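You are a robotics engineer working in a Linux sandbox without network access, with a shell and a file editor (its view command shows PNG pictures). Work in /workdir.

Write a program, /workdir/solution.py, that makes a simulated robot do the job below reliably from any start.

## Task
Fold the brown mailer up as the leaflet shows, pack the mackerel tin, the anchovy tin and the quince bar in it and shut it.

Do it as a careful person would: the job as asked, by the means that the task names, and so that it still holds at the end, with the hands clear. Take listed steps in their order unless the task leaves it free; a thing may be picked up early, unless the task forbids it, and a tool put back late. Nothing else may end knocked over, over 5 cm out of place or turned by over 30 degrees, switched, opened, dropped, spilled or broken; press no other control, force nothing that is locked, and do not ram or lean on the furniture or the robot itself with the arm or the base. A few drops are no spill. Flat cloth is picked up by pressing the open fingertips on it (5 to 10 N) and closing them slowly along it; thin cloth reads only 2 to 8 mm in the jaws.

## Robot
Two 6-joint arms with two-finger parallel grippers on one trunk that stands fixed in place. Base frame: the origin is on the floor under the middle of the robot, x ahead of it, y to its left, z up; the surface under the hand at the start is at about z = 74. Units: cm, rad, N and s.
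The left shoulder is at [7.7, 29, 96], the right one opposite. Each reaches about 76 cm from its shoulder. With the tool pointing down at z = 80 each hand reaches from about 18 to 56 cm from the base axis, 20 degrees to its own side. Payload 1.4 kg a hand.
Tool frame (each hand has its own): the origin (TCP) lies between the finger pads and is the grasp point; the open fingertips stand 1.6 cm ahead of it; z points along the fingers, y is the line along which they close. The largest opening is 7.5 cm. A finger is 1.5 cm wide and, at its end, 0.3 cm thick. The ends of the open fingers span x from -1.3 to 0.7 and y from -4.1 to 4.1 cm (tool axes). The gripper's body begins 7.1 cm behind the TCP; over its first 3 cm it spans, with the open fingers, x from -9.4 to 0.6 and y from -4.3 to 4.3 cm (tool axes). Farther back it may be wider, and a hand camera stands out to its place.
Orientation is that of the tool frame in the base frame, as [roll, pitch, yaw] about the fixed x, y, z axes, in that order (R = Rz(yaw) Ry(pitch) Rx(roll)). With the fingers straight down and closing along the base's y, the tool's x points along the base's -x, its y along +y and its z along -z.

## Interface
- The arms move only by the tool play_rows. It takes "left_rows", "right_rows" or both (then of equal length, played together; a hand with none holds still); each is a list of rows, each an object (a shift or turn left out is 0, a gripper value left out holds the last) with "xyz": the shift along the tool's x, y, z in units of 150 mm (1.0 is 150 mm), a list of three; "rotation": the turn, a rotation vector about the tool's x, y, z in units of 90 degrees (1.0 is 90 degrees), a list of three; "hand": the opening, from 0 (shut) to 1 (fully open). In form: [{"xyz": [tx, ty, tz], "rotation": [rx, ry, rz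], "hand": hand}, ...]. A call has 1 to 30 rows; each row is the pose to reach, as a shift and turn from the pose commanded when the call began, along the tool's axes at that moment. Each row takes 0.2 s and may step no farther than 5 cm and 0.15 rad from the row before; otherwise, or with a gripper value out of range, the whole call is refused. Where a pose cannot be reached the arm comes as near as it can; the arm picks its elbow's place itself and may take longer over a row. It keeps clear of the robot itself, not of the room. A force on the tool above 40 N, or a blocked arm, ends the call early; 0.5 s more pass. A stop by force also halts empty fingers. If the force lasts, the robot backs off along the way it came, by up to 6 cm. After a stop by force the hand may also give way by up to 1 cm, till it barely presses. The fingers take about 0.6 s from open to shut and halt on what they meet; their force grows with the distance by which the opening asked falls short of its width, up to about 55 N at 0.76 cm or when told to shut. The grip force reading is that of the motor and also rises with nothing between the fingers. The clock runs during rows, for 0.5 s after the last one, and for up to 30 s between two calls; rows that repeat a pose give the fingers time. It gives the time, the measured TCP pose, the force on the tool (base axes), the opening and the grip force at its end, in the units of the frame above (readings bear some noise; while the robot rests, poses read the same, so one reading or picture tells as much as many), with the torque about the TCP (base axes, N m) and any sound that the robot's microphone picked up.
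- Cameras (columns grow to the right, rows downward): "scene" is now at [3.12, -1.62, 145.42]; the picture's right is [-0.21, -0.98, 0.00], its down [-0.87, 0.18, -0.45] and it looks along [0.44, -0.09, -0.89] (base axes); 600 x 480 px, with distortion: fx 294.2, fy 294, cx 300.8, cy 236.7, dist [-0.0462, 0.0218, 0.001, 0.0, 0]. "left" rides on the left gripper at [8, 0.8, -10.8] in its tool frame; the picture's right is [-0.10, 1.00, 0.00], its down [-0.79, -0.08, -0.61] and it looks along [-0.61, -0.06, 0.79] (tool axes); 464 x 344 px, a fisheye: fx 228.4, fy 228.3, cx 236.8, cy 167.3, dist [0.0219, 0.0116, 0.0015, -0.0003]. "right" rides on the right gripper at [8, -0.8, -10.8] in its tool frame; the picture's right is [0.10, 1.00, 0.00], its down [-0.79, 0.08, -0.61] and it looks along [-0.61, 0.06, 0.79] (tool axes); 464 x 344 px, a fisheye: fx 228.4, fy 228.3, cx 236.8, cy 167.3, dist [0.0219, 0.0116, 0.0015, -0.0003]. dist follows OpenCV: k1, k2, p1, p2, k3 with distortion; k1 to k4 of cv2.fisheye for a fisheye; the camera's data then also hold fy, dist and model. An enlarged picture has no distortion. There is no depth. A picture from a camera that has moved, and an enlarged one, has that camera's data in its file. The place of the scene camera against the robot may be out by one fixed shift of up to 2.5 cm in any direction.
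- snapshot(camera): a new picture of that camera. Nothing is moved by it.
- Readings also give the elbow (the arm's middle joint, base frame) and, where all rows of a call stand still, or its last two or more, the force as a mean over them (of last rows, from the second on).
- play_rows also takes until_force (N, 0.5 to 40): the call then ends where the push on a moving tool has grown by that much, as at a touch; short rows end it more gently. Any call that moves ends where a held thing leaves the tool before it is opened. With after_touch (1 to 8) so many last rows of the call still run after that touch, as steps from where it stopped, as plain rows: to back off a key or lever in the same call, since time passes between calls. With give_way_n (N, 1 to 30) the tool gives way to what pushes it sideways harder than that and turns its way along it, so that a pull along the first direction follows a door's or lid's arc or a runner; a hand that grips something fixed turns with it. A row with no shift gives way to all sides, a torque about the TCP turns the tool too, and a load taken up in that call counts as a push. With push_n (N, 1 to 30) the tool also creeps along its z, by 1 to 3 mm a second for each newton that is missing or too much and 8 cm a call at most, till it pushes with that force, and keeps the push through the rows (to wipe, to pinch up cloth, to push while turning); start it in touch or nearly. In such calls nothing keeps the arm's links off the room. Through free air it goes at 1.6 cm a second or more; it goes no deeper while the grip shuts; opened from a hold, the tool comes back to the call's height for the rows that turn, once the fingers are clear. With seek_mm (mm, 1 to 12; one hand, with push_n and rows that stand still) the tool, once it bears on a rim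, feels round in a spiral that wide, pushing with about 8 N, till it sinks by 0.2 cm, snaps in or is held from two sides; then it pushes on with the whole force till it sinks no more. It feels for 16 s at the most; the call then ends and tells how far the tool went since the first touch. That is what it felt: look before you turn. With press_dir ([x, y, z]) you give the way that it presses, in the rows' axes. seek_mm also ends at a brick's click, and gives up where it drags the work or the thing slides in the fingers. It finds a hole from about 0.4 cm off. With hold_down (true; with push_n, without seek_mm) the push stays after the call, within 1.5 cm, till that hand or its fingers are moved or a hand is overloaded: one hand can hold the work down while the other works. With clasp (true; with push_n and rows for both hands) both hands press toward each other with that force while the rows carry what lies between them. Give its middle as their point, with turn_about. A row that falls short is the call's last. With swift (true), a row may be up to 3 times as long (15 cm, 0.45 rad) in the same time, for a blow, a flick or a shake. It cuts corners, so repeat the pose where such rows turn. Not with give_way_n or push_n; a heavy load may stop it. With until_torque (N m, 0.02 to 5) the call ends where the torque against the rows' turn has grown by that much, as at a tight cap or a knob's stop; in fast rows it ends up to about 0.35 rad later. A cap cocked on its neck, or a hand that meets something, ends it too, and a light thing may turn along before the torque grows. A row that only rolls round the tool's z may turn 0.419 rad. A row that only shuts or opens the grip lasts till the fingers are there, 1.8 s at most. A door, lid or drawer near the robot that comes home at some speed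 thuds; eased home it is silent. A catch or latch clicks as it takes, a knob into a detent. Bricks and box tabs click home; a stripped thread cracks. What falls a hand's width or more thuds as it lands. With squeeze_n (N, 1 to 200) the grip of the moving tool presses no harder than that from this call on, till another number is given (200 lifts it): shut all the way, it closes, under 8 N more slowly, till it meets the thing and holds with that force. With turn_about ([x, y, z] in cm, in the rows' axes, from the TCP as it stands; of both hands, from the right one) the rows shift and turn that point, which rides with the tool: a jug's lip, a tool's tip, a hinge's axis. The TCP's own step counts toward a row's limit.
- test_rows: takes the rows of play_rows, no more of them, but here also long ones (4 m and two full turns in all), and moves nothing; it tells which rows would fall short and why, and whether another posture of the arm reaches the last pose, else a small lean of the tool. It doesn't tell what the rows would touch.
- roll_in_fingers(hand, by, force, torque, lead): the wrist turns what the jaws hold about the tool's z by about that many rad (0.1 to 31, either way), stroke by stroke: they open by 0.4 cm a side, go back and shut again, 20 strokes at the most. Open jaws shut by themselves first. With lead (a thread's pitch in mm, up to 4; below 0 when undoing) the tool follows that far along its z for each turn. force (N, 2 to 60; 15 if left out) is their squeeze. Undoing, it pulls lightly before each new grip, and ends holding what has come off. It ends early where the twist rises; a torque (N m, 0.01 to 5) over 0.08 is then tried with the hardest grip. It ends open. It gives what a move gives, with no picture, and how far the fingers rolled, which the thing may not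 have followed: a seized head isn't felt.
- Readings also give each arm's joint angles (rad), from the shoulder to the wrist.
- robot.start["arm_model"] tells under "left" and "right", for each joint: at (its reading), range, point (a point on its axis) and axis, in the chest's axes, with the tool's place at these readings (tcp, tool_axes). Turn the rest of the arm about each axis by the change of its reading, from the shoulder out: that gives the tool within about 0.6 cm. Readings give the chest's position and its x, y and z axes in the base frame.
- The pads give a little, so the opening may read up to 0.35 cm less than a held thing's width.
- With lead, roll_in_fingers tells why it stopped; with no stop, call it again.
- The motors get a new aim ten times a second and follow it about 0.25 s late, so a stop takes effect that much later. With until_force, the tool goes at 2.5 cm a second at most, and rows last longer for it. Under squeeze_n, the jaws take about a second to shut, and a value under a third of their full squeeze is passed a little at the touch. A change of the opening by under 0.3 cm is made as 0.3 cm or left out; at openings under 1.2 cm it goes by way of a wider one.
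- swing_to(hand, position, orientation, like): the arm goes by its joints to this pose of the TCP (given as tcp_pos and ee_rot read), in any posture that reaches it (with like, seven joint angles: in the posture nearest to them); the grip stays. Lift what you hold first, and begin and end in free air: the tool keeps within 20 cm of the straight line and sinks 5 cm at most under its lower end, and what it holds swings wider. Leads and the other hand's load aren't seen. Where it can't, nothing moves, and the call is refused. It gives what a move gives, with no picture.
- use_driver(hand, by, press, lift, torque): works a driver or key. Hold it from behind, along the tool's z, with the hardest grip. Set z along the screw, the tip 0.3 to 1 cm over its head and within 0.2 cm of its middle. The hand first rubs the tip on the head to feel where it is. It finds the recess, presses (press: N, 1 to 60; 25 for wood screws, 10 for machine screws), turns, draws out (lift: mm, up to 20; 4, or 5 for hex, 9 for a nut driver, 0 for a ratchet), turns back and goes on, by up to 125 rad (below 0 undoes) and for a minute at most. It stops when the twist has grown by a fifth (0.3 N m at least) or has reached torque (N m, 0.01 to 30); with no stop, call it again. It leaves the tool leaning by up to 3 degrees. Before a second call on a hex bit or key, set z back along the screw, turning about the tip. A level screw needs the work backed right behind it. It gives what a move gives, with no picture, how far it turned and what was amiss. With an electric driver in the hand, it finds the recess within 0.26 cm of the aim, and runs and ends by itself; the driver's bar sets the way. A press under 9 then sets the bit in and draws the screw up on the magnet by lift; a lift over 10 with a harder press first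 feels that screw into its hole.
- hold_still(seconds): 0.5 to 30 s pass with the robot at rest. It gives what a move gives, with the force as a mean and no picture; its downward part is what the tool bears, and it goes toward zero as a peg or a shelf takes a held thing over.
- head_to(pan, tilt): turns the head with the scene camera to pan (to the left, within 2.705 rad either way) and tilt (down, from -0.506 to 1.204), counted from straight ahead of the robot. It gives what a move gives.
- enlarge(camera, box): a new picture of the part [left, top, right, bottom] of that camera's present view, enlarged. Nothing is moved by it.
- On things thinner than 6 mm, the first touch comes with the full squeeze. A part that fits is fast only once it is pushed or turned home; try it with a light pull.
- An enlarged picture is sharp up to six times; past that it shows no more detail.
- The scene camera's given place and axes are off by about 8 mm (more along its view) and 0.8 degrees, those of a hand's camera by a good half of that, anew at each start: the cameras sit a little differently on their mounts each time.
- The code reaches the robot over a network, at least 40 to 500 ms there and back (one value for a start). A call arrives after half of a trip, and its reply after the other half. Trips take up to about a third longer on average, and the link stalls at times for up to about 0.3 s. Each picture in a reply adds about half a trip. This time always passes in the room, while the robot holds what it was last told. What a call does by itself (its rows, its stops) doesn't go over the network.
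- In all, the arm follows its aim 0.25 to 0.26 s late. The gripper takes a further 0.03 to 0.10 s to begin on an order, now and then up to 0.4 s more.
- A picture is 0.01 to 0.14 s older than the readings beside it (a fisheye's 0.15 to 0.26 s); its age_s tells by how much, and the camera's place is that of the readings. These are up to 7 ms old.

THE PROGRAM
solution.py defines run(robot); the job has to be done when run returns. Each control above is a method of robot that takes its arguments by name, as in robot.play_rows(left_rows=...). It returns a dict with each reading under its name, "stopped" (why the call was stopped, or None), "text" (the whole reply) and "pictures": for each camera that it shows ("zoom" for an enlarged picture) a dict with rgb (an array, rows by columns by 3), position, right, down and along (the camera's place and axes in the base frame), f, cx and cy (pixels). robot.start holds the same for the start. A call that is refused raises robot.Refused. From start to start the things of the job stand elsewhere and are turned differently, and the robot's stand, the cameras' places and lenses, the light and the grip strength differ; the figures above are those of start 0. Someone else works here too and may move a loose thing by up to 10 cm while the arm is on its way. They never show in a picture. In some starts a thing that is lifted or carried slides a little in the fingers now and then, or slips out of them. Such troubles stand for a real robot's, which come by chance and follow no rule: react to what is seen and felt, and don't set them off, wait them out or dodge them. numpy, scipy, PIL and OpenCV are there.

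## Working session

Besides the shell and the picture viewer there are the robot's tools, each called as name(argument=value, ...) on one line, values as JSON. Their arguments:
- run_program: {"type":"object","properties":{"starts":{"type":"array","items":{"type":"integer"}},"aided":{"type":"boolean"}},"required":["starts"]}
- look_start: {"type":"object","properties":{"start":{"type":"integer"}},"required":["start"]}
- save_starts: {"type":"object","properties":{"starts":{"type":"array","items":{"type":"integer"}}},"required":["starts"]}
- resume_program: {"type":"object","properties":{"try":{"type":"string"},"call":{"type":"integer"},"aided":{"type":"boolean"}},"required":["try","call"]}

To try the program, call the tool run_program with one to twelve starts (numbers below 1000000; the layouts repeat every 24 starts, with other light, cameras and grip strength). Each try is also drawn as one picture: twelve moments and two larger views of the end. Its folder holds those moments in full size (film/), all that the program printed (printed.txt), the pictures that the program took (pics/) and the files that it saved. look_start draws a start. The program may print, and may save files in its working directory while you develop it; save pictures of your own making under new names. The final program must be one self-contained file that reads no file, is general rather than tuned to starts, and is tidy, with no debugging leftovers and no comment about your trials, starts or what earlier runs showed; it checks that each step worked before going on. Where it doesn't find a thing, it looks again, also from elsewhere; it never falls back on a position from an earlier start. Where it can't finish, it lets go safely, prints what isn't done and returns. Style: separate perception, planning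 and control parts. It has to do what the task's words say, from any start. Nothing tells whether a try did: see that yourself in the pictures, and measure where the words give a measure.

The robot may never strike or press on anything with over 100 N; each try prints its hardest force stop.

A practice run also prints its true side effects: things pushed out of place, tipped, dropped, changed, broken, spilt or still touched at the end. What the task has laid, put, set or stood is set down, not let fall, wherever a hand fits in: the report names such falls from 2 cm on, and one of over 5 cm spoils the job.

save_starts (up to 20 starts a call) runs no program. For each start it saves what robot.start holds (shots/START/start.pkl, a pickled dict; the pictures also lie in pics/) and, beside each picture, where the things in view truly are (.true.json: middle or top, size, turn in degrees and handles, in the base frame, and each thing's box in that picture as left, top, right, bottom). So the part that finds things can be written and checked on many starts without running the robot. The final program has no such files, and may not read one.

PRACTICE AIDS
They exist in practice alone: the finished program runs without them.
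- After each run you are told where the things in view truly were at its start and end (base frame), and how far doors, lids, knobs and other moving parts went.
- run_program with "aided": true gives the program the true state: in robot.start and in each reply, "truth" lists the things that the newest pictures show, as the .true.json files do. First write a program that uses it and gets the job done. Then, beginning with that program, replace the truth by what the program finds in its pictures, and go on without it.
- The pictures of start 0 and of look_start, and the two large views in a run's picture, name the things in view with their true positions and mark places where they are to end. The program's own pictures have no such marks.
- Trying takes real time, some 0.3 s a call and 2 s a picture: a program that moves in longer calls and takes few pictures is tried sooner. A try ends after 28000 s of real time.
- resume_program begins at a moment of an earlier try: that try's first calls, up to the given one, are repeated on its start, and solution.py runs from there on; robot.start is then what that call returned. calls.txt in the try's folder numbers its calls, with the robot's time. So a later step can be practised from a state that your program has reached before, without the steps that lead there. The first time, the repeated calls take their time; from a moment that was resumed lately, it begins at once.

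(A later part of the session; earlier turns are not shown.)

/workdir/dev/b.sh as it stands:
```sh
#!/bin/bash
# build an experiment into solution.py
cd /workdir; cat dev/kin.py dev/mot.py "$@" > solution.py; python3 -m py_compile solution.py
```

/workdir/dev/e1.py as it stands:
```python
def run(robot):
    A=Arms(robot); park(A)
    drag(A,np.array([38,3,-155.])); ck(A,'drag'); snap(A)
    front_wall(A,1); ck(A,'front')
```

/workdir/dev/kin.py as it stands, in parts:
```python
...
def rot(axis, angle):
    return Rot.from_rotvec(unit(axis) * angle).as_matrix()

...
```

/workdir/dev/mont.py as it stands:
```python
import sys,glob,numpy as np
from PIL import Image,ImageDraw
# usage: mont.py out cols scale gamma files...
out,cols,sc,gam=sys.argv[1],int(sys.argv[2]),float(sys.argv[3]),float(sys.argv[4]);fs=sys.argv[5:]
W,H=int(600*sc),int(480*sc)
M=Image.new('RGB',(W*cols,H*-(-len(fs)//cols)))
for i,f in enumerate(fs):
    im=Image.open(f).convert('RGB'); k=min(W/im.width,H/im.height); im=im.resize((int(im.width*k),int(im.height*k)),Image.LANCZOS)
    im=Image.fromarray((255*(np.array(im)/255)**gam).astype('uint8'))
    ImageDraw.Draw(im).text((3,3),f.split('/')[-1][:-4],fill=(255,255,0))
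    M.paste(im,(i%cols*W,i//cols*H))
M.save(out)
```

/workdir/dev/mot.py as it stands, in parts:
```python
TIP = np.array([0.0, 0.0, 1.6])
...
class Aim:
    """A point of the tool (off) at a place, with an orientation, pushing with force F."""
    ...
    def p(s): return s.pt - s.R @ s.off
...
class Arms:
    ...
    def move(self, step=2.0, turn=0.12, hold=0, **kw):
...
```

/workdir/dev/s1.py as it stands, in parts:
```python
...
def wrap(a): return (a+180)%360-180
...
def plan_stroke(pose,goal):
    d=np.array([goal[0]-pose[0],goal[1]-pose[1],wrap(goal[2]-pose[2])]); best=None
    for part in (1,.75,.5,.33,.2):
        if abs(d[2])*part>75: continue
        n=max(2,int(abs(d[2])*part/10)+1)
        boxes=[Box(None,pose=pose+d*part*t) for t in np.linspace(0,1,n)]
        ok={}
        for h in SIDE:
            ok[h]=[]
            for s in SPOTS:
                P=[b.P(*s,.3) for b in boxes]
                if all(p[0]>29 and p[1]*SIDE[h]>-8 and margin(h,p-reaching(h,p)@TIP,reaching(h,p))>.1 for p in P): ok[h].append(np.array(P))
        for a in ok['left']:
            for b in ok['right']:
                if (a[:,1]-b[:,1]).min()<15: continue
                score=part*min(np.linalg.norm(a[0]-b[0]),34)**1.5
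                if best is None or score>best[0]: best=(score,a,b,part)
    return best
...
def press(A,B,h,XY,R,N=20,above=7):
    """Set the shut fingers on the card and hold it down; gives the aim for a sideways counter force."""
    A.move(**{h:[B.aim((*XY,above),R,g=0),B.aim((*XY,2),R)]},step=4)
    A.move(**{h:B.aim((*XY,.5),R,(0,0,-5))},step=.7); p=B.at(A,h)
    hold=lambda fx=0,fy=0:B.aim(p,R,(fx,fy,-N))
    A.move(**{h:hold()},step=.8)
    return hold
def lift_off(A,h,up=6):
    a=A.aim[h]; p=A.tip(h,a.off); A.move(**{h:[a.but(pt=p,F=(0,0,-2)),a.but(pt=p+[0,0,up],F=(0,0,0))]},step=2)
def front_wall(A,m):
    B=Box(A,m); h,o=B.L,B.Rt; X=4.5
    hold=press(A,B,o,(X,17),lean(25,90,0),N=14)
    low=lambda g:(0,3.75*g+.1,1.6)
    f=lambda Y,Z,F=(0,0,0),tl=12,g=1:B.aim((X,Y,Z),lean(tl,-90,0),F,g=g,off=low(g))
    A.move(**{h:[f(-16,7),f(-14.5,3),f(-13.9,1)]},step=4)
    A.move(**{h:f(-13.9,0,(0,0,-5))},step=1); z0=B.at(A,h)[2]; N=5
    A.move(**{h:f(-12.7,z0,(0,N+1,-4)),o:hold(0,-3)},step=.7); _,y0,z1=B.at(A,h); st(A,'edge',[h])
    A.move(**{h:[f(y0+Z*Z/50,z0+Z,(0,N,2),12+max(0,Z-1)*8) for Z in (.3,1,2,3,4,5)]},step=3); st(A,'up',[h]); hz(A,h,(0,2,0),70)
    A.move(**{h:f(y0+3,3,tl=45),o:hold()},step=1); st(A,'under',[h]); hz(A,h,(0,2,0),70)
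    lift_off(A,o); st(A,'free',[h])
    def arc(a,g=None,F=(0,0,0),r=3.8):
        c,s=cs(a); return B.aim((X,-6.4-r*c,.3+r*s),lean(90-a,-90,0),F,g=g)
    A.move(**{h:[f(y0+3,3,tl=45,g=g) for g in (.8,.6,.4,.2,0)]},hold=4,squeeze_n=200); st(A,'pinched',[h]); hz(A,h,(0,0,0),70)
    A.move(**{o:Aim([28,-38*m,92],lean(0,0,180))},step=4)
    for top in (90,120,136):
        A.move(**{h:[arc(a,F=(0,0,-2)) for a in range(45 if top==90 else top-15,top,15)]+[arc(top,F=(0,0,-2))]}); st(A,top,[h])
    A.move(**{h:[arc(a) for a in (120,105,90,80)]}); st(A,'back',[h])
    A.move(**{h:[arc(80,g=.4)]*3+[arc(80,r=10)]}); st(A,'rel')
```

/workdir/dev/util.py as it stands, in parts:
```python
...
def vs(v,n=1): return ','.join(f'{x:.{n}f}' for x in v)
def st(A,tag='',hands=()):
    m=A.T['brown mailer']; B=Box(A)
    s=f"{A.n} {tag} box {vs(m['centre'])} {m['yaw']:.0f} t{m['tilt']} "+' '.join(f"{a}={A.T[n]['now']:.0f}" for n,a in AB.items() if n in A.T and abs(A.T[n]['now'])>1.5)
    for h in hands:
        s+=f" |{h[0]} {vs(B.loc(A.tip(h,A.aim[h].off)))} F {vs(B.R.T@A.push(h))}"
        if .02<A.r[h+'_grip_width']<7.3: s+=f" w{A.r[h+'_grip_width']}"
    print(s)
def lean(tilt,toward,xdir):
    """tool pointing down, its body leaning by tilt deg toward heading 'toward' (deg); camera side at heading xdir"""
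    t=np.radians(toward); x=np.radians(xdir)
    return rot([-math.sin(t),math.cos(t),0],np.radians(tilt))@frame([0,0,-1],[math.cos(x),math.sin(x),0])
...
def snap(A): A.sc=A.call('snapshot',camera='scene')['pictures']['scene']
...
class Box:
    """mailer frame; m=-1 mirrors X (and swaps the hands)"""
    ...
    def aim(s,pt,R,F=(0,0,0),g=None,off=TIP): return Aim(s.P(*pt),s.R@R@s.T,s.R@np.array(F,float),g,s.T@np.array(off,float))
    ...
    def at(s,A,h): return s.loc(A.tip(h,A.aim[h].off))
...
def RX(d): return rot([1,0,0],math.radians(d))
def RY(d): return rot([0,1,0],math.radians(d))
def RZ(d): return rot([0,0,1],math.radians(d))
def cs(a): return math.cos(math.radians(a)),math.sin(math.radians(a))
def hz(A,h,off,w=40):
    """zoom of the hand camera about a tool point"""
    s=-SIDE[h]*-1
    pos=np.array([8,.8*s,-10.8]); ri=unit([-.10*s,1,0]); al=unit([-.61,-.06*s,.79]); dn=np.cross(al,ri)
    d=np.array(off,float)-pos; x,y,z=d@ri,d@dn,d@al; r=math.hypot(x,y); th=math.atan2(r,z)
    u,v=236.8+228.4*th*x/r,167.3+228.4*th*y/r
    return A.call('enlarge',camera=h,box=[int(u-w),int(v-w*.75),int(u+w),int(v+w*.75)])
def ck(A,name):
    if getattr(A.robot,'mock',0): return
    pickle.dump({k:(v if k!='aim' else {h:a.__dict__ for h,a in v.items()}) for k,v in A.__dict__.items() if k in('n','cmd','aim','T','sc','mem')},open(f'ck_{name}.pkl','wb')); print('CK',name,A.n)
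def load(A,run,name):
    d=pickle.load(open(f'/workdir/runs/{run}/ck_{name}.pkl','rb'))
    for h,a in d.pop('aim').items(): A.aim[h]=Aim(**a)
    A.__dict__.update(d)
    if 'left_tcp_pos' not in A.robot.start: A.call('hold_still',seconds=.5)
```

View /workdir/tmp/a.png

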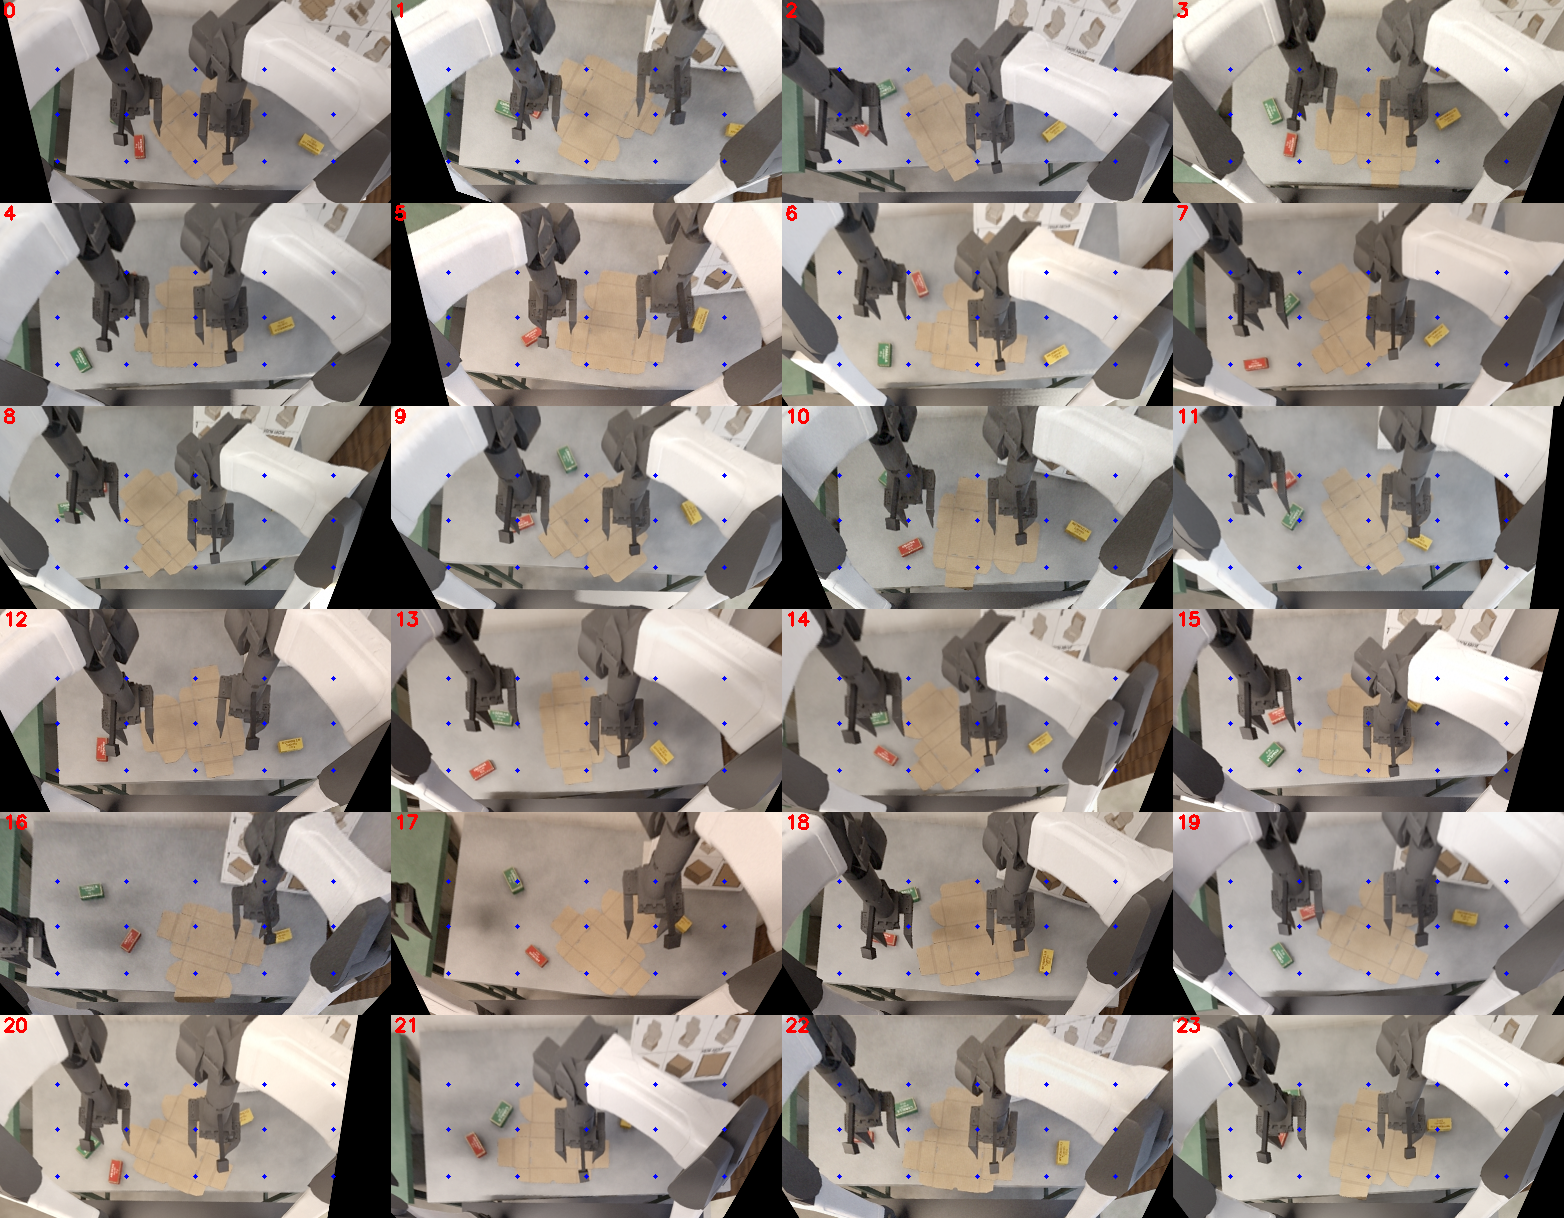

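```bash
cd /workdir; sed -i 's/X=4.5$/X=2.5/' dev/s1.py; sed -i 's/38,3,-155\./39,14,180./' dev/e1.py; dev/b.sh dev/util.py dev/s1.py dev/e1.py; python3 dev/mock.py 39 14 180 2>&1 | cut -c1-120 | head -30
```

```text
(no output)
```

run_program(starts=[23], aided=true)

```text
start 23: the program ran to its end; ended at 70 s after 39 calls; force stops 0; side effects: none; picture: runs/035_start23/film.png
truly, at the start (base frame, cm): brown mailer middle [43.9, 2.1, 74.1], turned 170.0 degrees; mackerel tin middle [63.2, 33.2, 75.0], turned 96.0 degrees; brown mailer inside top [43.8, 1.7, 74.3], turned 170.0 degrees; anchovy tin middle [47.4, 36.6, 74.9], turned -20.0 degrees; quince bar middle [51.7, -30.6, 74.9], turned 93.0 degrees; brown mailer right back ear middle [29.5, -4.8, 74.1], turned to 0.0 degrees (shut 90.0, open 0.0); brown mailer right lid wing middle [29.1, -14.6, 74.1], turned to 0.0 degrees (shut 90.0, open 0.0); brown mailer right front ear middle [32.9, 13.7, 74.1], turned to -0.0 degrees (shut 90.0, open 0.0); brown mailer back wall middle [42.2, -7.3, 74.1], turned to -0.0 degrees (shut 90.0, open 0.0); brown mailer lid middle [40.5, -16.5, 74.1], turned to 0.0 degrees (shut 90.0, open 0.0); brown mailer right outer wall middle [30.6, 4.5, 74.1], turned to -0.0 degrees (shut 90.0, open 0.0); brown mailer right wall top middle [27.2, 5.2, 74.1], turned to 0.0 degrees (shut 90.0, open 0.0); brown mailer right inner wall middle [23.8, 5.8, 74.1], turned to 0.0 degrees (shut 90.0, open 0.0); brown mailer front wall middle [45.6, 11.5, 74.1], turned to 0.0 degrees (shut 90.0, open 0.0); brown mailer tuck flap middle [38.8, -25.4, 74.1], turned to -0.0 degrees (shut 90.0, open 0.0); brown mailer left lid wing middle [51.8, -18.7, 74.1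], turned to 0.0 degrees (shut 90.0, open 0.0)
truly, at the end (base frame, cm): brown mailer middle [40.0, 13.2, 74.2], turned 178.0 degrees; mackerel tin middle [63.2, 33.2, 75.0], turned 96.0 degrees; brown mailer inside top [40.0, 12.8, 74.3], turned 178.0 degrees; anchovy tin middle [47.4, 36.6, 74.9], turned -20.0 degrees; quince bar middle [51.7, -30.6, 74.9], turned 93.0 degrees; brown mailer front wall middle [40.4, 22.7, 74.2], turned to -0.0 degrees (shut 90.0, open 0.0); brown mailer right front ear middle [27.5, 23.0, 74.2], turned to 0.0 degrees (shut 90.0, open 0.0); brown mailer right outer wall middle [26.5, 13.6, 74.2], turned to 0.0 degrees (shut 90.0, open 0.0); brown mailer left front ear middle [53.2, 22.1, 74.2], turned to 0.1 degrees (shut 90.0, open 0.0); brown mailer right wall top middle [23.0, 13.8, 74.2], turned to -0.0 degrees (shut 90.0, open 0.0); brown mailer back wall middle [39.7, 3.6, 74.2], turned to -0.2 degrees (shut 90.0, open 0.0); brown mailer left outer wall middle [53.5, 12.7, 74.2], turned to 0.0 degrees (shut 90.0, open 0.0); brown mailer right inner wall middle [19.6, 13.9, 74.2], turned to -0.0 degrees (shut 90.0, open 0.0); brown mailer right back ear middle [26.8, 4.2, 74.2], turned to 0.0 degrees (shut 90.0, open 0.0); brown mailer left wall top middle [57.0, 12.5, 74.2], turned to -0.0 degrees (shut 90.0, open 0.0); brown mailer left back ear middle [52.5, 3.3, 74.2], turned to 0.0 degrees (shut 90.0, open 0.0)
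truly, parts that move: brown mailer right back ear turns from 90 (shut) to 0 (open) degrees: 0 at the start, 0 to 0 on the way, 0 at the end; brown mailer right lid wing turns from 90 (shut) to 0 (open) degrees: 0 at the start, 0 to 0 on the way, 0 at the end; brown mailer right front ear turns from 90 (shut) to 0 (open) degrees: -0 at the start, -0 to -0 on the way, 0 at the end; brown mailer back wall turns from 90 (shut) to 0 (open) degrees: -0 at the start, -0.2 to -0 on the way, -0.2 at the end; brown mailer lid turns from 90 (shut) to 0 (open) degrees: 0 at the start, 0 to 0.1 on the way, 0.1 at the end; brown mailer right outer wall turns from 90 (shut) to 0 (open) degrees: -0 at the start, -0 to -0 on the way, 0 at the end; brown mailer right wall top turns from 90 (shut) to 0 (open) degrees: 0 at the start, 0 to 0 on the way, -0 at the end; brown mailer right inner wall turns from 90 (shut) to 0 (open) degrees: 0 at the start, 0 to 0 on the way, -0 at the end
6 drag 1 sep 38 7.0,-9.5 5.0,28.0 lag 0.2,-0.2 -0.2,-0.3 box 41.9,9.6,74.2 174 t0 
10 drag 1 sep 38 7.0,-9.5 5.0,28.0 lag 0.2,-0.2 -0.5,-0.6 box 40.8,12.1,74.1 177 t0 
14 drag 1 sep 38 7.0,-9.5 5.0,28.0 lag 0.4,-0.2 -0.6,-0.6 box 40.3,12.9,74.2 178 t0 
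18 drag 1 sep 38 7.0,-9.5 5.0,28.0 lag 0.3,-0.2 -0.5,-0.7 box 40.0,13.1,74.2 178 t0 
26 edge box 40.0,13.2,74.2 178 t0  |l 2.4,-12.5,0.0 F 0.1,5.2,-4.1
27 up box 40.0,13.2,74.2 178 t0  |l 3.1,-9.6,6.4 F -0.4,-0.4,1.2
29 under box 40.0,13.2,74.2 178 t0  |l 2.2,-9.5,3.4 F 0.3,0.8,-1.8
31 free box 40.0,13.2,74.2 178 t0  |l 2.2,-9.5,3.4 F 0.2,0.8,-1.8
32 pinched box 40.0,13.2,74.2 178 t0  |l 2.5,-9.1,3.4 F 0.2,-1.0,0.5
35 90 box 40.0,13.2,74.2 178 t0  |l 2.5,-6.5,3.9 F 0.2,-0.3,-1.0
36 120 box 40.0,13.2,74.2 178 t0  |l 2.4,-4.2,3.2 F 0.1,-0.4,0.1
37 136 box 40.0,13.2,74.2 178 t0  |l 2.4,-3.2,2.3 F -0.2,-0.4,-0.1
38 back box 40.0,13.2,74.2 178 t0  |l 2.6,-7.0,3.7 F -0.6,-0.0,1.8
39 rel box 40.0,13.2,74.2 178 t0
```

```bash
cd /workdir; ls runs/035_start23/pics runs/035_start23/film; cat runs/035_start23/calls.txt | sed -n 20,34p; python3 dev/mont.py tmp/a.png 3 .8 .8 runs/035_start23/pics/*zoom.png runs/035_start23/film/0[678]*
```

```text
runs/035_start23/film:
00_0s.png
01_3s.png
02_15s.png
03_20s.png
04_27s.png
05_33s.png
06_40s.png
07_45s.png
08_50s.png
09_55s.png
10_67s.png
11_70s.png

runs/035_start23/pics:
000_left.json
000_left.png
000_right.json
000_right.png
000_scene.json
000_scene.png
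003_scene.json
003_scene.png
025_scene.json
025_scene.png
035_zoom.json
035_zoom.png
037_zoom.json
037_zoom.png
041_zoom.json
041_zoom.png
20 33.3 s snapshot
21 35.9 s play_rows
22 37.7 s play_rows
23 39.7 s play_rows
24 41.7 s play_rows
25 42.9 s play_rows
26 44.8 s play_rows
27 47.7 s play_rows
28 47.9 s enlarge
29 49.7 s play_rows
30 50.0 s enlarge
31 52.3 s play_rows
32 54.9 s play_rows
33 55.2 s enlarge
34 57.9 s play_rows
```

View /workdir/tmp/a.png

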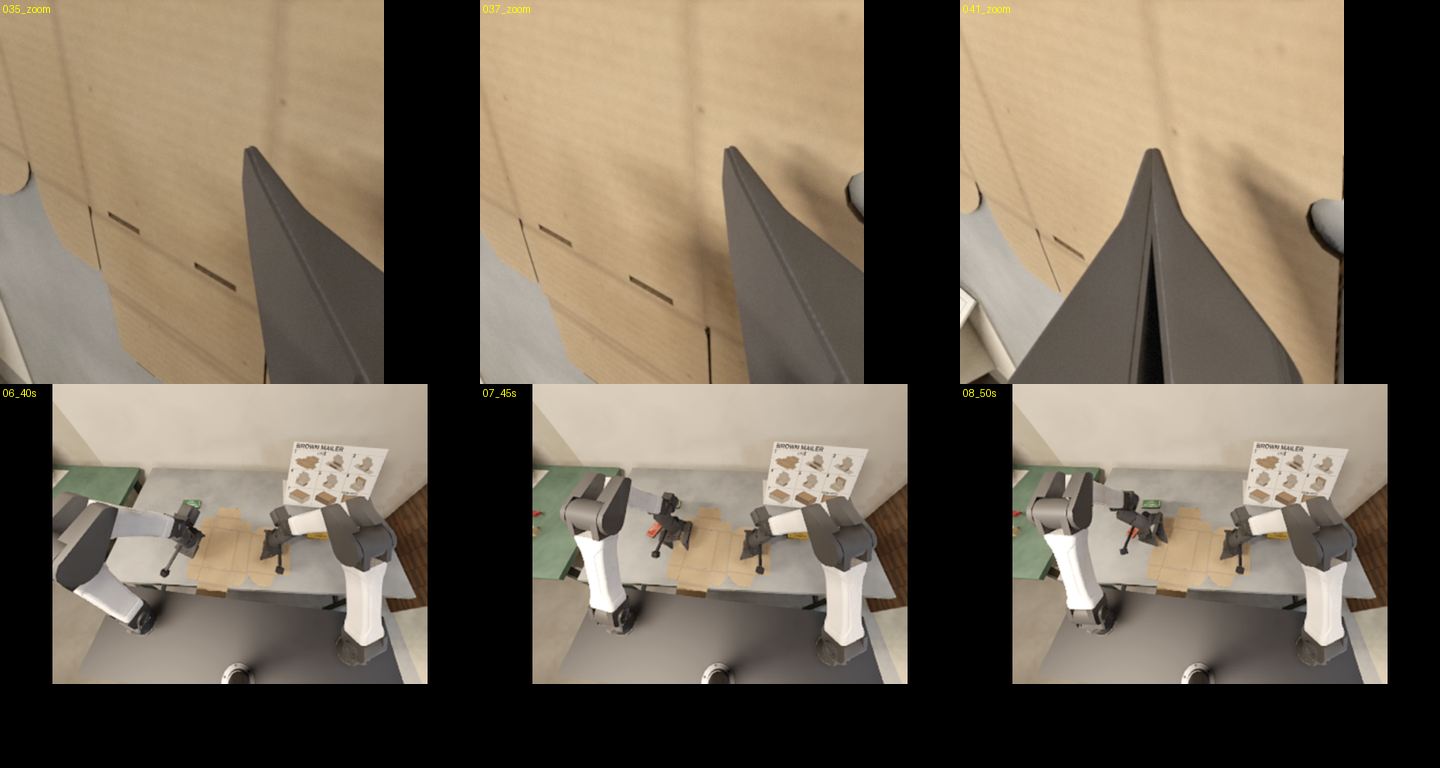

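```bash
cd /workdir; grep CK runs/035_start23/printed.txt; cat > dev/e1.py <<'E'
def run(robot):
    A=Arms(robot); load(A,'035_start23','drag')
    B=Box(A); h,o=B.L,B.Rt; X=2.5
    hold=press(A,B,o,(X,17),lean(25,90,0),N=14); snap(A)
    low=(0,3.85,1.6)
    for al,sd,yw,N in ((12,0,0,5),(12,-7,-10,5),(12,0,0,2.5),(4,0,0,4),(12,7,10,5)):
        R=RZ(yw)@RY(sd)@lean(al,-90,0)
        f=lambda Y,Z,F=(0,0,0),tl=0:B.aim((X,Y,Z),RX(tl)@R,F,off=low)
        A.move(**{h:[f(-15,5),f(-14.5,3),f(-13.9,1)],o:hold()},step=4)
        A.move(**{h:f(-13.9,0,(0,0,-5))},step=1); z0=B.at(A,h)[2]
        A.move(**{h:f(-12.7,z0,(0,N+1,-4)),o:hold(0,-3)},step=.7); _,y0,z1=B.at(A,h); out=[]
        for Z in (.3,.7,1.2,2,3,4):
            A.move(**{h:f(y0+Z*Z/50,z0+Z,(0,N,2))}); p=B.at(A,h)
            out.append(f"{p[1]:.1f},{p[2]:.1f}:{(A.T['front wall']['centre'][2]-74.15)*1.14:.1f}")
            if p[1]>y0+1.5: break
        print(al,sd,yw,N,vs([z0,z1,y0]),*out)
        A.move(**{h:[f(p[1],p[2]),f(-15,p[2]+1)]})
E
dev/b.sh dev/util.py dev/s1.py dev/e1.py
```

```text
(no output)
```

resume_program(try="035_start23", call=19, aided=true)

```text
start 23: the program crashed; ended at 33 s after 0 calls; force stops 0; side effects: none; picture: runs/036_start23/film.png
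truly, at the start (base frame, cm): brown mailer middle [43.9, 2.1, 74.1], turned 170.0 degrees; mackerel tin middle [63.2, 33.2, 75.0], turned 96.0 degrees; brown mailer inside top [43.8, 1.7, 74.3], turned 170.0 degrees; anchovy tin middle [47.4, 36.6, 74.9], turned -20.0 degrees; quince bar middle [51.7, -30.6, 74.9], turned 93.0 degrees; brown mailer right back ear middle [29.5, -4.8, 74.1], turned to 0.0 degrees (shut 90.0, open 0.0); brown mailer right lid wing middle [29.1, -14.6, 74.1], turned to 0.0 degrees (shut 90.0, open 0.0); brown mailer right front ear middle [32.9, 13.7, 74.1], turned to -0.0 degrees (shut 90.0, open 0.0); brown mailer back wall middle [42.2, -7.3, 74.1], turned to -0.0 degrees (shut 90.0, open 0.0); brown mailer lid middle [40.5, -16.5, 74.1], turned to 0.0 degrees (shut 90.0, open 0.0); brown mailer right outer wall middle [30.6, 4.5, 74.1], turned to -0.0 degrees (shut 90.0, open 0.0); brown mailer right wall top middle [27.2, 5.2, 74.1], turned to 0.0 degrees (shut 90.0, open 0.0); brown mailer right inner wall middle [23.8, 5.8, 74.1], turned to 0.0 degrees (shut 90.0, open 0.0); brown mailer front wall middle [45.6, 11.5, 74.1], turned to 0.0 degrees (shut 90.0, open 0.0); brown mailer tuck flap middle [38.8, -25.4, 74.1], turned to -0.0 degrees (shut 90.0, open 0.0); brown mailer left lid wing middle [51.8, -18.7, 74.1], turned to 0.0 degrees (shut 90.0, open 0.0)
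truly, at the end (base frame, cm): brown mailer middle [40.0, 13.2, 74.2], turned 178.0 degrees; mackerel tin middle [63.2, 33.2, 75.0], turned 96.0 degrees; brown mailer inside top [40.0, 12.8, 74.3], turned 178.0 degrees; anchovy tin middle [47.4, 36.6, 74.9], turned -20.0 degrees; quince bar middle [51.7, -30.6, 74.9], turned 93.0 degrees; brown mailer right front ear middle [27.5, 23.0, 74.2], turned to 0.0 degrees (shut 90.0, open 0.0); brown mailer tuck flap middle [39.0, -14.8, 74.2], turned to -0.0 degrees (shut 90.0, open 0.0); brown mailer front wall middle [40.4, 22.7, 74.1], turned to -0.0 degrees (shut 90.0, open 0.0); brown mailer right lid wing middle [27.8, -5.5, 74.2], turned to 0.0 degrees (shut 90.0, open 0.0); brown mailer right outer wall middle [26.5, 13.6, 74.2], turned to 0.0 degrees (shut 90.0, open 0.0); brown mailer lid middle [39.4, -5.8, 74.2], turned to 0.0 degrees (shut 90.0, open 0.0); brown mailer right wall top middle [23.0, 13.8, 74.2], turned to 0.0 degrees (shut 90.0, open 0.0); brown mailer right inner wall middle [19.6, 13.9, 74.2], turned to 0.0 degrees (shut 90.0, open 0.0); brown mailer right back ear middle [26.8, 4.2, 74.2], turned to 0.0 degrees (shut 90.0, open 0.0); brown mailer back wall middle [39.7, 3.6, 74.2], turned to 0.0 degrees (shut 90.0, open 0.0); brown mailer left lid wing middle [50.9, -6.3, 74.2], turned to 0.0 degrees (shut 90.0, open 0.0)
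truly, parts that move: brown mailer right back ear turns from 90 (shut) to 0 (open) degrees: 0 at the start, 0 to 0 on the way, 0 at the end; brown mailer right lid wing turns from 90 (shut) to 0 (open) degrees: 0 at the start, 0 to 0 on the way, 0 at the end; brown mailer right front ear turns from 90 (shut) to 0 (open) degrees: -0 at the start, -0 to -0 on the way, 0 at the end; brown mailer back wall turns from 90 (shut) to 0 (open) degrees: -0 at the start, -0 to -0 on the way, 0 at the end; brown mailer lid turns from 90 (shut) to 0 (open) degrees: 0 at the start, 0 to 0 on the way, 0 at the end; brown mailer right outer wall turns from 90 (shut) to 0 (open) degrees: -0 at the start, -0 to -0 on the way, 0 at the end; brown mailer right wall top turns from 90 (shut) to 0 (open) degrees: 0 at the start, 0 to 0 on the way, 0 at the end; brown mailer right inner wall turns from 90 (shut) to 0 (open) degrees: 0 at the start, 0 to 0 on the way, 0 at the end
Traceback (most recent call last):
  File "solution.py", line 313, in run
    A=Arms(robot); load(A,'035_start23','drag')
                   ~~~~^^^^^^^^^^^^^^^^^^^^^^^^
  File "solution.py", line 241, in load
    d=pickle.load(open(f'/workdir/runs/{run}/ck_{name}.pkl','rb'))
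                  ~~~~^^^^^^^^^^^^^^^^^^^^^^^^^^^^^^^^^^^^^^^^^^^
FileNotFoundError: [Errno 2] No such file or directory: '/workdir/runs/035_start23/ck_drag.pkl'
```

```bash
cd /workdir; sed -i "s/if getattr(A.robot,'mock',0): return/if type(A.robot).__name__=='M': return/" dev/util.py; sed -i "s/load(A,'035_start23','drag')/A.n=19; park(A); ck(A,'drag')/" dev/e1.py; dev/b.sh dev/util.py dev/s1.py dev/e1.py
```

```text
(no output)
```

resume_program(try="035_start23", call=19, aided=true)

```text
start 23: the program ran to its end; ended at 90 s after 37 calls; force stops 0; side effects: prize box lid is still touched; picture: runs/037_start23/film.png
truly, at the start (base frame, cm): brown mailer middle [43.9, 2.1, 74.1], turned 170.0 degrees; mackerel tin middle [63.2, 33.2, 75.0], turned 96.0 degrees; brown mailer inside top [43.8, 1.7, 74.3], turned 170.0 degrees; anchovy tin middle [47.4, 36.6, 74.9], turned -20.0 degrees; quince bar middle [51.7, -30.6, 74.9], turned 93.0 degrees; brown mailer right back ear middle [29.5, -4.8, 74.1], turned to 0.0 degrees (shut 90.0, open 0.0); brown mailer right lid wing middle [29.1, -14.6, 74.1], turned to 0.0 degrees (shut 90.0, open 0.0); brown mailer right front ear middle [32.9, 13.7, 74.1], turned to -0.0 degrees (shut 90.0, open 0.0); brown mailer back wall middle [42.2, -7.3, 74.1], turned to -0.0 degrees (shut 90.0, open 0.0); brown mailer lid middle [40.5, -16.5, 74.1], turned to 0.0 degrees (shut 90.0, open 0.0); brown mailer right outer wall middle [30.6, 4.5, 74.1], turned to -0.0 degrees (shut 90.0, open 0.0); brown mailer right wall top middle [27.2, 5.2, 74.1], turned to 0.0 degrees (shut 90.0, open 0.0); brown mailer right inner wall middle [23.8, 5.8, 74.1], turned to 0.0 degrees (shut 90.0, open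 0.0); brown mailer front wall middle [45.6, 11.5, 74.1], turned to 0.0 degrees (shut 90.0, open 0.0); brown mailer tuck flap middle [38.8, -25.4, 74.1], turned to -0.0 degrees (shut 90.0, open 0.0); brown mailer left lid wing middle [51.8, -18.7, 74.1], turned to 0.0 degrees (shut 90.0, open 0.0)
truly, at the end (base frame, cm): brown mailer middle [40.0, 13.2, 74.2], turned 178.0 degrees; mackerel tin middle [63.2, 33.2, 75.0], turned 96.0 degrees; brown mailer inside top [40.0, 12.8, 74.3], turned 178.0 degrees; anchovy tin middle [47.4, 36.6, 74.9], turned -20.0 degrees; quince bar middle [51.7, -30.6, 74.9], turned 93.0 degrees; brown mailer lid middle [39.4, -5.8, 74.1], turned to 0.0 degrees (shut 90.0, open 0.0); brown mailer front wall middle [40.4, 22.7, 74.2], turned to 0.0 degrees (shut 90.0, open 0.0); brown mailer right lid wing middle [27.8, -5.5, 74.2], turned to 0.0 degrees (shut 90.0, open 0.0); brown mailer back wall middle [39.7, 3.6, 74.2], turned to -0.0 degrees (shut 90.0, open 0.0); brown mailer tuck flap middle [39.0, -14.8, 74.2], turned to 0.0 degrees (shut 90.0, open 0.0); brown mailer right front ear middle [27.5, 23.0, 74.2], turned to 0.0 degrees (shut 90.0, open 0.0); brown mailer right back ear middle [26.8, 4.2, 74.2], turned to 0.0 degrees (shut 90.0, open 0.0); brown mailer left lid wing middle [50.9, -6.3, 74.2], turned to 0.0 degrees (shut 90.0, open 0.0); brown mailer left front ear middle [53.2, 22.1, 74.2], turned to 0.1 degrees (shut 90.0, open 0.0); brown mailer right outer wall middle [26.5, 13.6, 74.2], turned to 0.0 degrees (shut 90.0, open 0.0); brown mailer left back ear middle [52.5, 3.3, 74.2], turned to 0.0 degrees (shut 90.0, open 0.0)
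truly, parts that move: brown mailer right back ear turns from 90 (shut) to 0 (open) degrees: 0 at the start, 0 to 0 on the way, 0 at the end; brown mailer right lid wing turns from 90 (shut) to 0 (open) degrees: 0 at the start, 0 to 0 on the way, 0 at the end; brown mailer right front ear turns from 90 (shut) to 0 (open) degrees: -0 at the start, -0 to -0 on the way, 0 at the end; brown mailer back wall turns from 90 (shut) to 0 (open) degrees: -0 at the start, -0 to -0 on the way, -0 at the end; brown mailer lid turns from 90 (shut) to 0 (open) degrees: 0 at the start, 0 to 0 on the way, 0 at the end; brown mailer right outer wall turns from 90 (shut) to 0 (open) degrees: -0 at the start, -0 to -0 on the way, 0 at the end; brown mailer right wall top turns from 90 (shut) to 0 (open) degrees: 0 at the start, 0 to 0 on the way, -0 at the end; brown mailer right inner wall turns from 90 (shut) to 0 (open) degrees: 0 at the start, 0 to 0 on the way, 0 at the end
CK drag 22
12 0 0 5 -0.3,-0.5,-10.1 -7.7,0.1:0.1
12 -7 -10 5 -0.4,-0.7,-10.0 -7.7,-0.0:0.1
12 0 0 2.5 -0.4,-0.7,-11.4 -10.2,-0.2:0.1 -10.2,0.2:0.1 -10.2,0.7:0.1 -10.2,1.6:0.1 -10.0,2.6:0.1 -10.0,3.5:0.1
4 0 0 4 -0.1,-0.3,-10.4 -8.5,0.2:0.1
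12 7 10 5 -0.4,-0.4,-10.2 -7.8,0.1:0.1
```

```bash
cd /workdir; sed -i "s/A.n=19; park(A); ck(A,'drag')/load(A,'037_start23','drag')/; s/R,F,off=low)/R,F,g=1,off=low)/" dev/e1.py; dev/b.sh dev/util.py dev/s1.py dev/e1.py
```

```text
(no output)
```

resume_program(try="037_start23", call=22, aided=true)

```text
start 23: the program ran to its end; ended at 107 s after 53 calls; force stops 0; side effects: prize box lid is still touched; picture: runs/038_start23/film.png
truly, at the start (base frame, cm): brown mailer middle [43.9, 2.1, 74.1], turned 170.0 degrees; mackerel tin middle [63.2, 33.2, 75.0], turned 96.0 degrees; brown mailer inside top [43.8, 1.7, 74.3], turned 170.0 degrees; anchovy tin middle [47.4, 36.6, 74.9], turned -20.0 degrees; quince bar middle [51.7, -30.6, 74.9], turned 93.0 degrees; brown mailer right back ear middle [29.5, -4.8, 74.1], turned to 0.0 degrees (shut 90.0, open 0.0); brown mailer right lid wing middle [29.1, -14.6, 74.1], turned to 0.0 degrees (shut 90.0, open 0.0); brown mailer right front ear middle [32.9, 13.7, 74.1], turned to -0.0 degrees (shut 90.0, open 0.0); brown mailer back wall middle [42.2, -7.3, 74.1], turned to -0.0 degrees (shut 90.0, open 0.0); brown mailer lid middle [40.5, -16.5, 74.1], turned to 0.0 degrees (shut 90.0, open 0.0); brown mailer right outer wall middle [30.6, 4.5, 74.1], turned to -0.0 degrees (shut 90.0, open 0.0); brown mailer right wall top middle [27.2, 5.2, 74.1], turned to 0.0 degrees (shut 90.0, open 0.0); brown mailer right inner wall middle [23.8, 5.8, 74.1], turned to 0.0 degrees (shut 90.0, open 0.0); brown mailer front wall middle [45.6, 11.5, 74.1], turned to 0.0 degrees (shut 90.0, open 0.0); brown mailer tuck flap middle [38.8, -25.4, 74.1], turned to -0.0 degrees (shut 90.0, open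 0.0); brown mailer left lid wing middle [51.8, -18.7, 74.1], turned to 0.0 degrees (shut 90.0, open 0.0)
truly, at the end (base frame, cm): brown mailer middle [40.0, 13.2, 74.2], turned 178.0 degrees; mackerel tin middle [63.2, 33.2, 75.0], turned 96.0 degrees; brown mailer inside top [40.0, 12.8, 74.3], turned 178.0 degrees; anchovy tin middle [47.4, 36.6, 74.9], turned -20.0 degrees; quince bar middle [51.7, -30.6, 74.9], turned 93.0 degrees; brown mailer lid middle [39.4, -5.7, 74.1], turned to 0.3 degrees (shut 90.0, open 0.0); brown mailer front wall middle [40.4, 22.7, 74.2], turned to 0.6 degrees (shut 90.0, open 0.0); brown mailer right lid wing middle [27.8, -5.5, 74.2], turned to 0.1 degrees (shut 90.0, open 0.0); brown mailer back wall middle [39.7, 3.6, 74.2], turned to -0.4 degrees (shut 90.0, open 0.0); brown mailer tuck flap middle [39.0, -14.8, 74.2], turned to 0.0 degrees (shut 90.0, open 0.0); brown mailer right front ear middle [27.5, 23.1, 74.2], turned to 0.1 degrees (shut 90.0, open 0.0); brown mailer right back ear middle [26.8, 4.2, 74.2], turned to 0.0 degrees (shut 90.0, open 0.0); brown mailer left lid wing middle [50.9, -6.3, 74.2], turned to 0.0 degrees (shut 90.0, open 0.0); brown mailer right outer wall middle [26.5, 13.7, 74.2], turned to 0.2 degrees (shut 90.0, open 0.0); brown mailer left front ear middle [53.2, 22.2, 74.2], turned to 0.1 degrees (shut 90.0, open 0.0); brown mailer left back ear middle [52.6, 3.3, 74.2], turned to -0.0 degrees (shut 90.0, open 0.0)
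truly, parts that move: brown mailer right back ear turns from 90 (shut) to 0 (open) degrees: 0 at the start, 0 to 0 on the way, 0 at the end; brown mailer right lid wing turns from 90 (shut) to 0 (open) degrees: 0 at the start, 0 to 0.1 on the way, 0.1 at the end; brown mailer right front ear turns from 90 (shut) to 0 (open) degrees: -0 at the start, -0 to 0.1 on the way, 0.1 at the end; brown mailer back wall turns from 90 (shut) to 0 (open) degrees: -0 at the start, -0.5 to 4.6 on the way, -0.4 at the end; brown mailer lid turns from 90 (shut) to 0 (open) degrees: 0 at the start, 0 to 5 on the way, 0.3 at the end; brown mailer right outer wall turns from 90 (shut) to 0 (open) degrees: -0 at the start, -0 to 0.2 on the way, 0.2 at the end; brown mailer right wall top turns from 90 (shut) to 0 (open) degrees: 0 at the start, -0.1 to 0 on the way, -0.1 at the end; brown mailer right inner wall turns from 90 (shut) to 0 (open) degrees: 0 at the start, 0 to 0 on the way, 0 at the end
12 0 0 5 -0.0,0.0,-12.5 -12.5,0.1:0.1 -12.5,0.4:0.4 -12.5,1.0:1.0 -11.5,1.9:0.1 -10.2,2.9:0.1
12 -7 -10 5 0.1,0.1,-12.6 -12.7,0.3:0.1 -12.7,0.6:0.3 -12.7,1.0:0.7 -12.6,1.9:1.5 -12.5,2.9:2.6 -12.4,3.9:3.6
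12 0 0 2.5 -0.0,0.0,-12.6 -12.6,0.2:0.2 -12.6,0.5:0.4 -12.6,0.9:0.9 -12.5,1.7:1.7 -12.5,2.7:2.7 -12.3,3.7:3.6
4 0 0 4 -0.1,-0.0,-12.6 -12.6,0.1:0.1 -12.6,0.4:0.4 -12.6,0.8:0.9 -12.6,1.6:1.7 -12.5,2.7:2.7 -12.3,3.7:3.6
12 7 10 5 -0.1,-0.1,-12.5 -12.6,-0.0:0.1 -12.6,0.2:0.3 -12.5,0.8:0.9 -12.5,1.6:1.7 -12.4,2.7:2.7 -12.3,3.6:3.6
```

```bash
cd /workdir
python3 - <<'E'
import re
s=open('/workdir/dev/s1.py').read()
s=s[:s.index('def front_wall')]
s=s.replace("d=np.array([goal[0]-pose[0],goal[1]-pose[1],wrap(goal[2]-pose[2])]); best=None","d=1.35*np.array([goal[0]-pose[0],goal[1]-pose[1],wrap(goal[2]-pose[2])]); best=None")
s+='''
class Plane:
    """Upright plane in the mailer frame: u runs outward along heading `out`, at the sideways offset of `origin`."""
    def __init__(s,B,origin,out,xdir):
        s.B,s.o,s.out,s.xdir=B,np.array([*origin,0.]),out,xdir; s.e=np.array([*cs(out),0]); s.up=np.array([0,0,1.])
    def aim(s,u,z,tl,F=(0,0),g=None,off=TIP,side=0):
        return s.B.aim(s.o+u*s.e+z*s.up,rot(s.e,math.radians(side))@lean(tl,s.out,s.xdir),F[0]*s.e+F[1]*s.up,g,off)
    def at(s,A,h):
        p=s.B.at(A,h)-s.o; return p@s.e,p[2]
def edge_lift(A,h,V,length,top,N=4,T=1.5,keep={}):
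    A.move(**{h:[V.aim(length+2.5,6,7,g=0),V.aim(length+1.6,1.2,7)]},step=4)
    A.move(**{h:V.aim(length+1.6,0,7,(0,-4))},step=1); z0=V.at(A,h)[1]
    A.move(**{h:V.aim(length+.3,z0,7,(-N-2,-3))},step=.7); r,z1=V.at(A,h)
    def arc(a,N,T,dr=0):
        c,s=cs(a); return V.aim((r+dr)*c,z0+(r+dr)*s,7+a*min(1,45/top),(-N*c-T*s,-N*s+T*c))
    A.move(**{h:[arc(a,N,T) for a in [1,*np.linspace(5,top,int(top/7))]]},step=3); u,z=V.at(A,h)
    st(A,f'lift r{r:.1f} z{z0:.1f},{z1:.1f} end r{math.hypot(u,z-z0):.1f}')
    A.move(**{h:[arc(top,0,0),arc(top,0,0,2.5)]},step=1.5); st(A,'rel')
def front_wall(A):
    B=Box(A); h,o='left','right'; X=2.5
    hold=press(A,B,o,(X,9.5),lean(25,90,0),N=16)
    edge_lift(A,h,Plane(B,(X,6.4),-90,0),19.06,38); ck(A,'lift')
    V=Plane(B,(X,-6.4),-90,0); low=lambda g:(0,3.75*g+.1,1.6)
    f=lambda u,z,g=1:V.aim(u,z,45,g=g,off=low(g))
    A.move(**{h:[f(11,9),f(8,1.2),f(5.5,1.2),f(3.2,3)]},step=3); st(A,'under',[h]); hz(A,h,(0,2,0),70)
    lift_off(A,o); st(A,'free',[h])
    A.move(**{h:[f(3.2,3,g) for g in (.8,.6,.4,.2,0)]},hold=4,squeeze_n=200); st(A,'pinched',[h]); hz(A,h,(0,0,0),70)
    A.move(**{o:Aim([28,-30,92],lean(0,0,180))},step=4)
    def arc(a,r,F=0,g=None):
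        c,s=cs(a); return V.aim(r*c,.15+r*s,90-a,(0,-F),g)
    A.move(**{h:[arc(a,4) for a in (45,60,75)]+[arc(90,3.5,4)]}); r=V.at(A,h)[1]-.15; st(A,90,[h])
    for top in (120,136):
        A.move(**{h:[arc(top-15,r,3),arc(top,r,3)]}); st(A,top,[h])
    A.move(**{h:[arc(a,r) for a in (120,105,90,80)]}); st(A,'back',[h])
    A.move(**{h:[arc(80,r,g=.4)]*3+[arc(80,10)]}); st(A,'rel')
'''
open('/workdir/dev/s1.py','w').write(s)
E
cat > dev/e1.py <<'E'
def run(robot):
    A=Arms(robot); load(A,'037_start23','drag')
    front_wall(A); ck(A,'front')
E
dev/b.sh dev/util.py dev/s1.py dev/e1.py;  python3 dev/mock.py 40 13.2 178 2>&1 | cut -c1-120 | head -30
```

```text
(no output)
```

resume_program(try="037_start23", call=22, aided=true)

```text
start 23: the program ran to its end; ended at 78 s after 19 calls; force stops 0; side effects: none; picture: runs/039_start23/film.png
truly, at the start (base frame, cm): brown mailer middle [43.9, 2.1, 74.1], turned 170.0 degrees; mackerel tin middle [63.2, 33.2, 75.0], turned 96.0 degrees; brown mailer inside top [43.8, 1.7, 74.3], turned 170.0 degrees; anchovy tin middle [47.4, 36.6, 74.9], turned -20.0 degrees; quince bar middle [51.7, -30.6, 74.9], turned 93.0 degrees; brown mailer right back ear middle [29.5, -4.8, 74.1], turned to 0.0 degrees (shut 90.0, open 0.0); brown mailer right lid wing middle [29.1, -14.6, 74.1], turned to 0.0 degrees (shut 90.0, open 0.0); brown mailer right front ear middle [32.9, 13.7, 74.1], turned to -0.0 degrees (shut 90.0, open 0.0); brown mailer back wall middle [42.2, -7.3, 74.1], turned to -0.0 degrees (shut 90.0, open 0.0); brown mailer lid middle [40.5, -16.5, 74.1], turned to 0.0 degrees (shut 90.0, open 0.0); brown mailer right outer wall middle [30.6, 4.5, 74.1], turned to -0.0 degrees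 (shut 90.0, open 0.0); brown mailer right wall top middle [27.2, 5.2, 74.1], turned to 0.0 degrees (shut 90.0, open 0.0); brown mailer right inner wall middle [23.8, 5.8, 74.1], turned to 0.0 degrees (shut 90.0, open 0.0); brown mailer front wall middle [45.6, 11.5, 74.1], turned to 0.0 degrees (shut 90.0, open 0.0); brown mailer tuck flap middle [38.8, -25.4, 74.1], turned to -0.0 degrees (shut 90.0, open 0.0); brown mailer left lid wing middle [51.8, -18.7, 74.1], turned to 0.0 degrees (shut 90.0, open 0.0)
truly, at the end (base frame, cm): brown mailer middle [40.0, 13.2, 74.2], turned 178.0 degrees; mackerel tin middle [63.2, 33.2, 75.0], turned 96.0 degrees; brown mailer inside top [40.0, 12.8, 74.3], turned 178.0 degrees; anchovy tin middle [47.4, 36.6, 74.9], turned -20.0 degrees; quince bar middle [51.7, -30.6, 74.9], turned 93.0 degrees; brown mailer front wall middle [40.4, 22.7, 74.2], turned to -0.0 degrees (shut 90.0, open 0.0); brown mailer right front ear middle [27.5, 23.0, 74.2], turned to 0.0 degrees (shut 90.0, open 0.0); brown mailer right outer wall middle [26.5, 13.6, 74.2], turned to 0.0 degrees (shut 90.0, open 0.0); brown mailer left front ear middle [53.2, 22.1, 74.2], turned to 0.1 degrees (shut 90.0, open 0.0); brown mailer right wall top middle [23.0, 13.8, 74.2], turned to 0.0 degrees (shut 90.0, open 0.0); brown mailer back wall middle [39.7, 3.6, 74.2], turned to 0.0 degrees (shut 90.0, open 0.0); brown mailer left outer wall middle [53.5, 12.7, 74.2], turned to 0.0 degrees (shut 90.0, open 0.0); brown mailer right inner wall middle [19.6, 13.9, 74.2], turned to 0.0 degrees (shut 90.0, open 0.0); brown mailer right back ear middle [26.8, 4.2, 74.2], turned to 0.0 degrees (shut 90.0, open 0.0); brown mailer left wall top middle [57.0, 12.6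, 74.2], turned to -0.0 degrees (shut 90.0, open 0.0); brown mailer left back ear middle [52.5, 3.3, 74.2], turned to 0.0 degrees (shut 90.0, open 0.0)
truly, parts that move: brown mailer right back ear turns from 90 (shut) to 0 (open) degrees: 0 at the start, 0 to 0 on the way, 0 at the end; brown mailer right lid wing turns from 90 (shut) to 0 (open) degrees: 0 at the start, 0 to 0 on the way, 0 at the end; brown mailer right front ear turns from 90 (shut) to 0 (open) degrees: -0 at the start, -0 to -0 on the way, 0 at the end; brown mailer back wall turns from 90 (shut) to 0 (open) degrees: -0 at the start, -0 to -0 on the way, 0 at the end; brown mailer lid turns from 90 (shut) to 0 (open) degrees: 0 at the start, 0 to 0 on the way, 0 at the end; brown mailer right outer wall turns from 90 (shut) to 0 (open) degrees: -0 at the start, -0 to -0 on the way, 0 at the end; brown mailer right wall top turns from 90 (shut) to 0 (open) degrees: 0 at the start, 0 to 0 on the way, 0 at the end; brown mailer right inner wall turns from 90 (shut) to 0 (open) degrees: 0 at the start, 0 to 0 on the way, 0 at the end
29 lift r19.0 z-0.0,-0.0 end r18.0 box 40.0,13.2,74.2 178 t0 
30 rel box 40.0,13.2,74.2 178 t0 
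CK lift 30
31 under box 40.0,13.2,74.2 178 t0  |l 2.5,-9.9,2.7 F -0.3,0.5,0.1
33 free box 40.0,13.2,74.2 178 t0  |l 2.6,-9.9,2.7 F -0.2,0.5,0.0
34 pinched box 40.0,13.2,74.2 178 t0  |l 2.6,-9.4,3.2 F -0.1,-0.9,0.7
37 90 box 40.0,13.2,74.2 178 t0  |l 2.6,-6.6,3.2 F 0.3,-0.1,-1.1
38 120 box 40.0,13.2,74.2 178 t0  |l 2.4,-4.5,2.1 F 0.1,-0.3,0.2
39 136 box 40.0,13.2,74.2 178 t0  |l 2.3,-3.6,1.2 F -0.2,-0.0,0.6
40 back box 40.0,13.2,74.2 178 t0  |l 2.6,-6.9,2.8 F -0.5,-0.1,1.8
41 rel box 40.0,13.2,74.2 178 t0 
CK front 41
```

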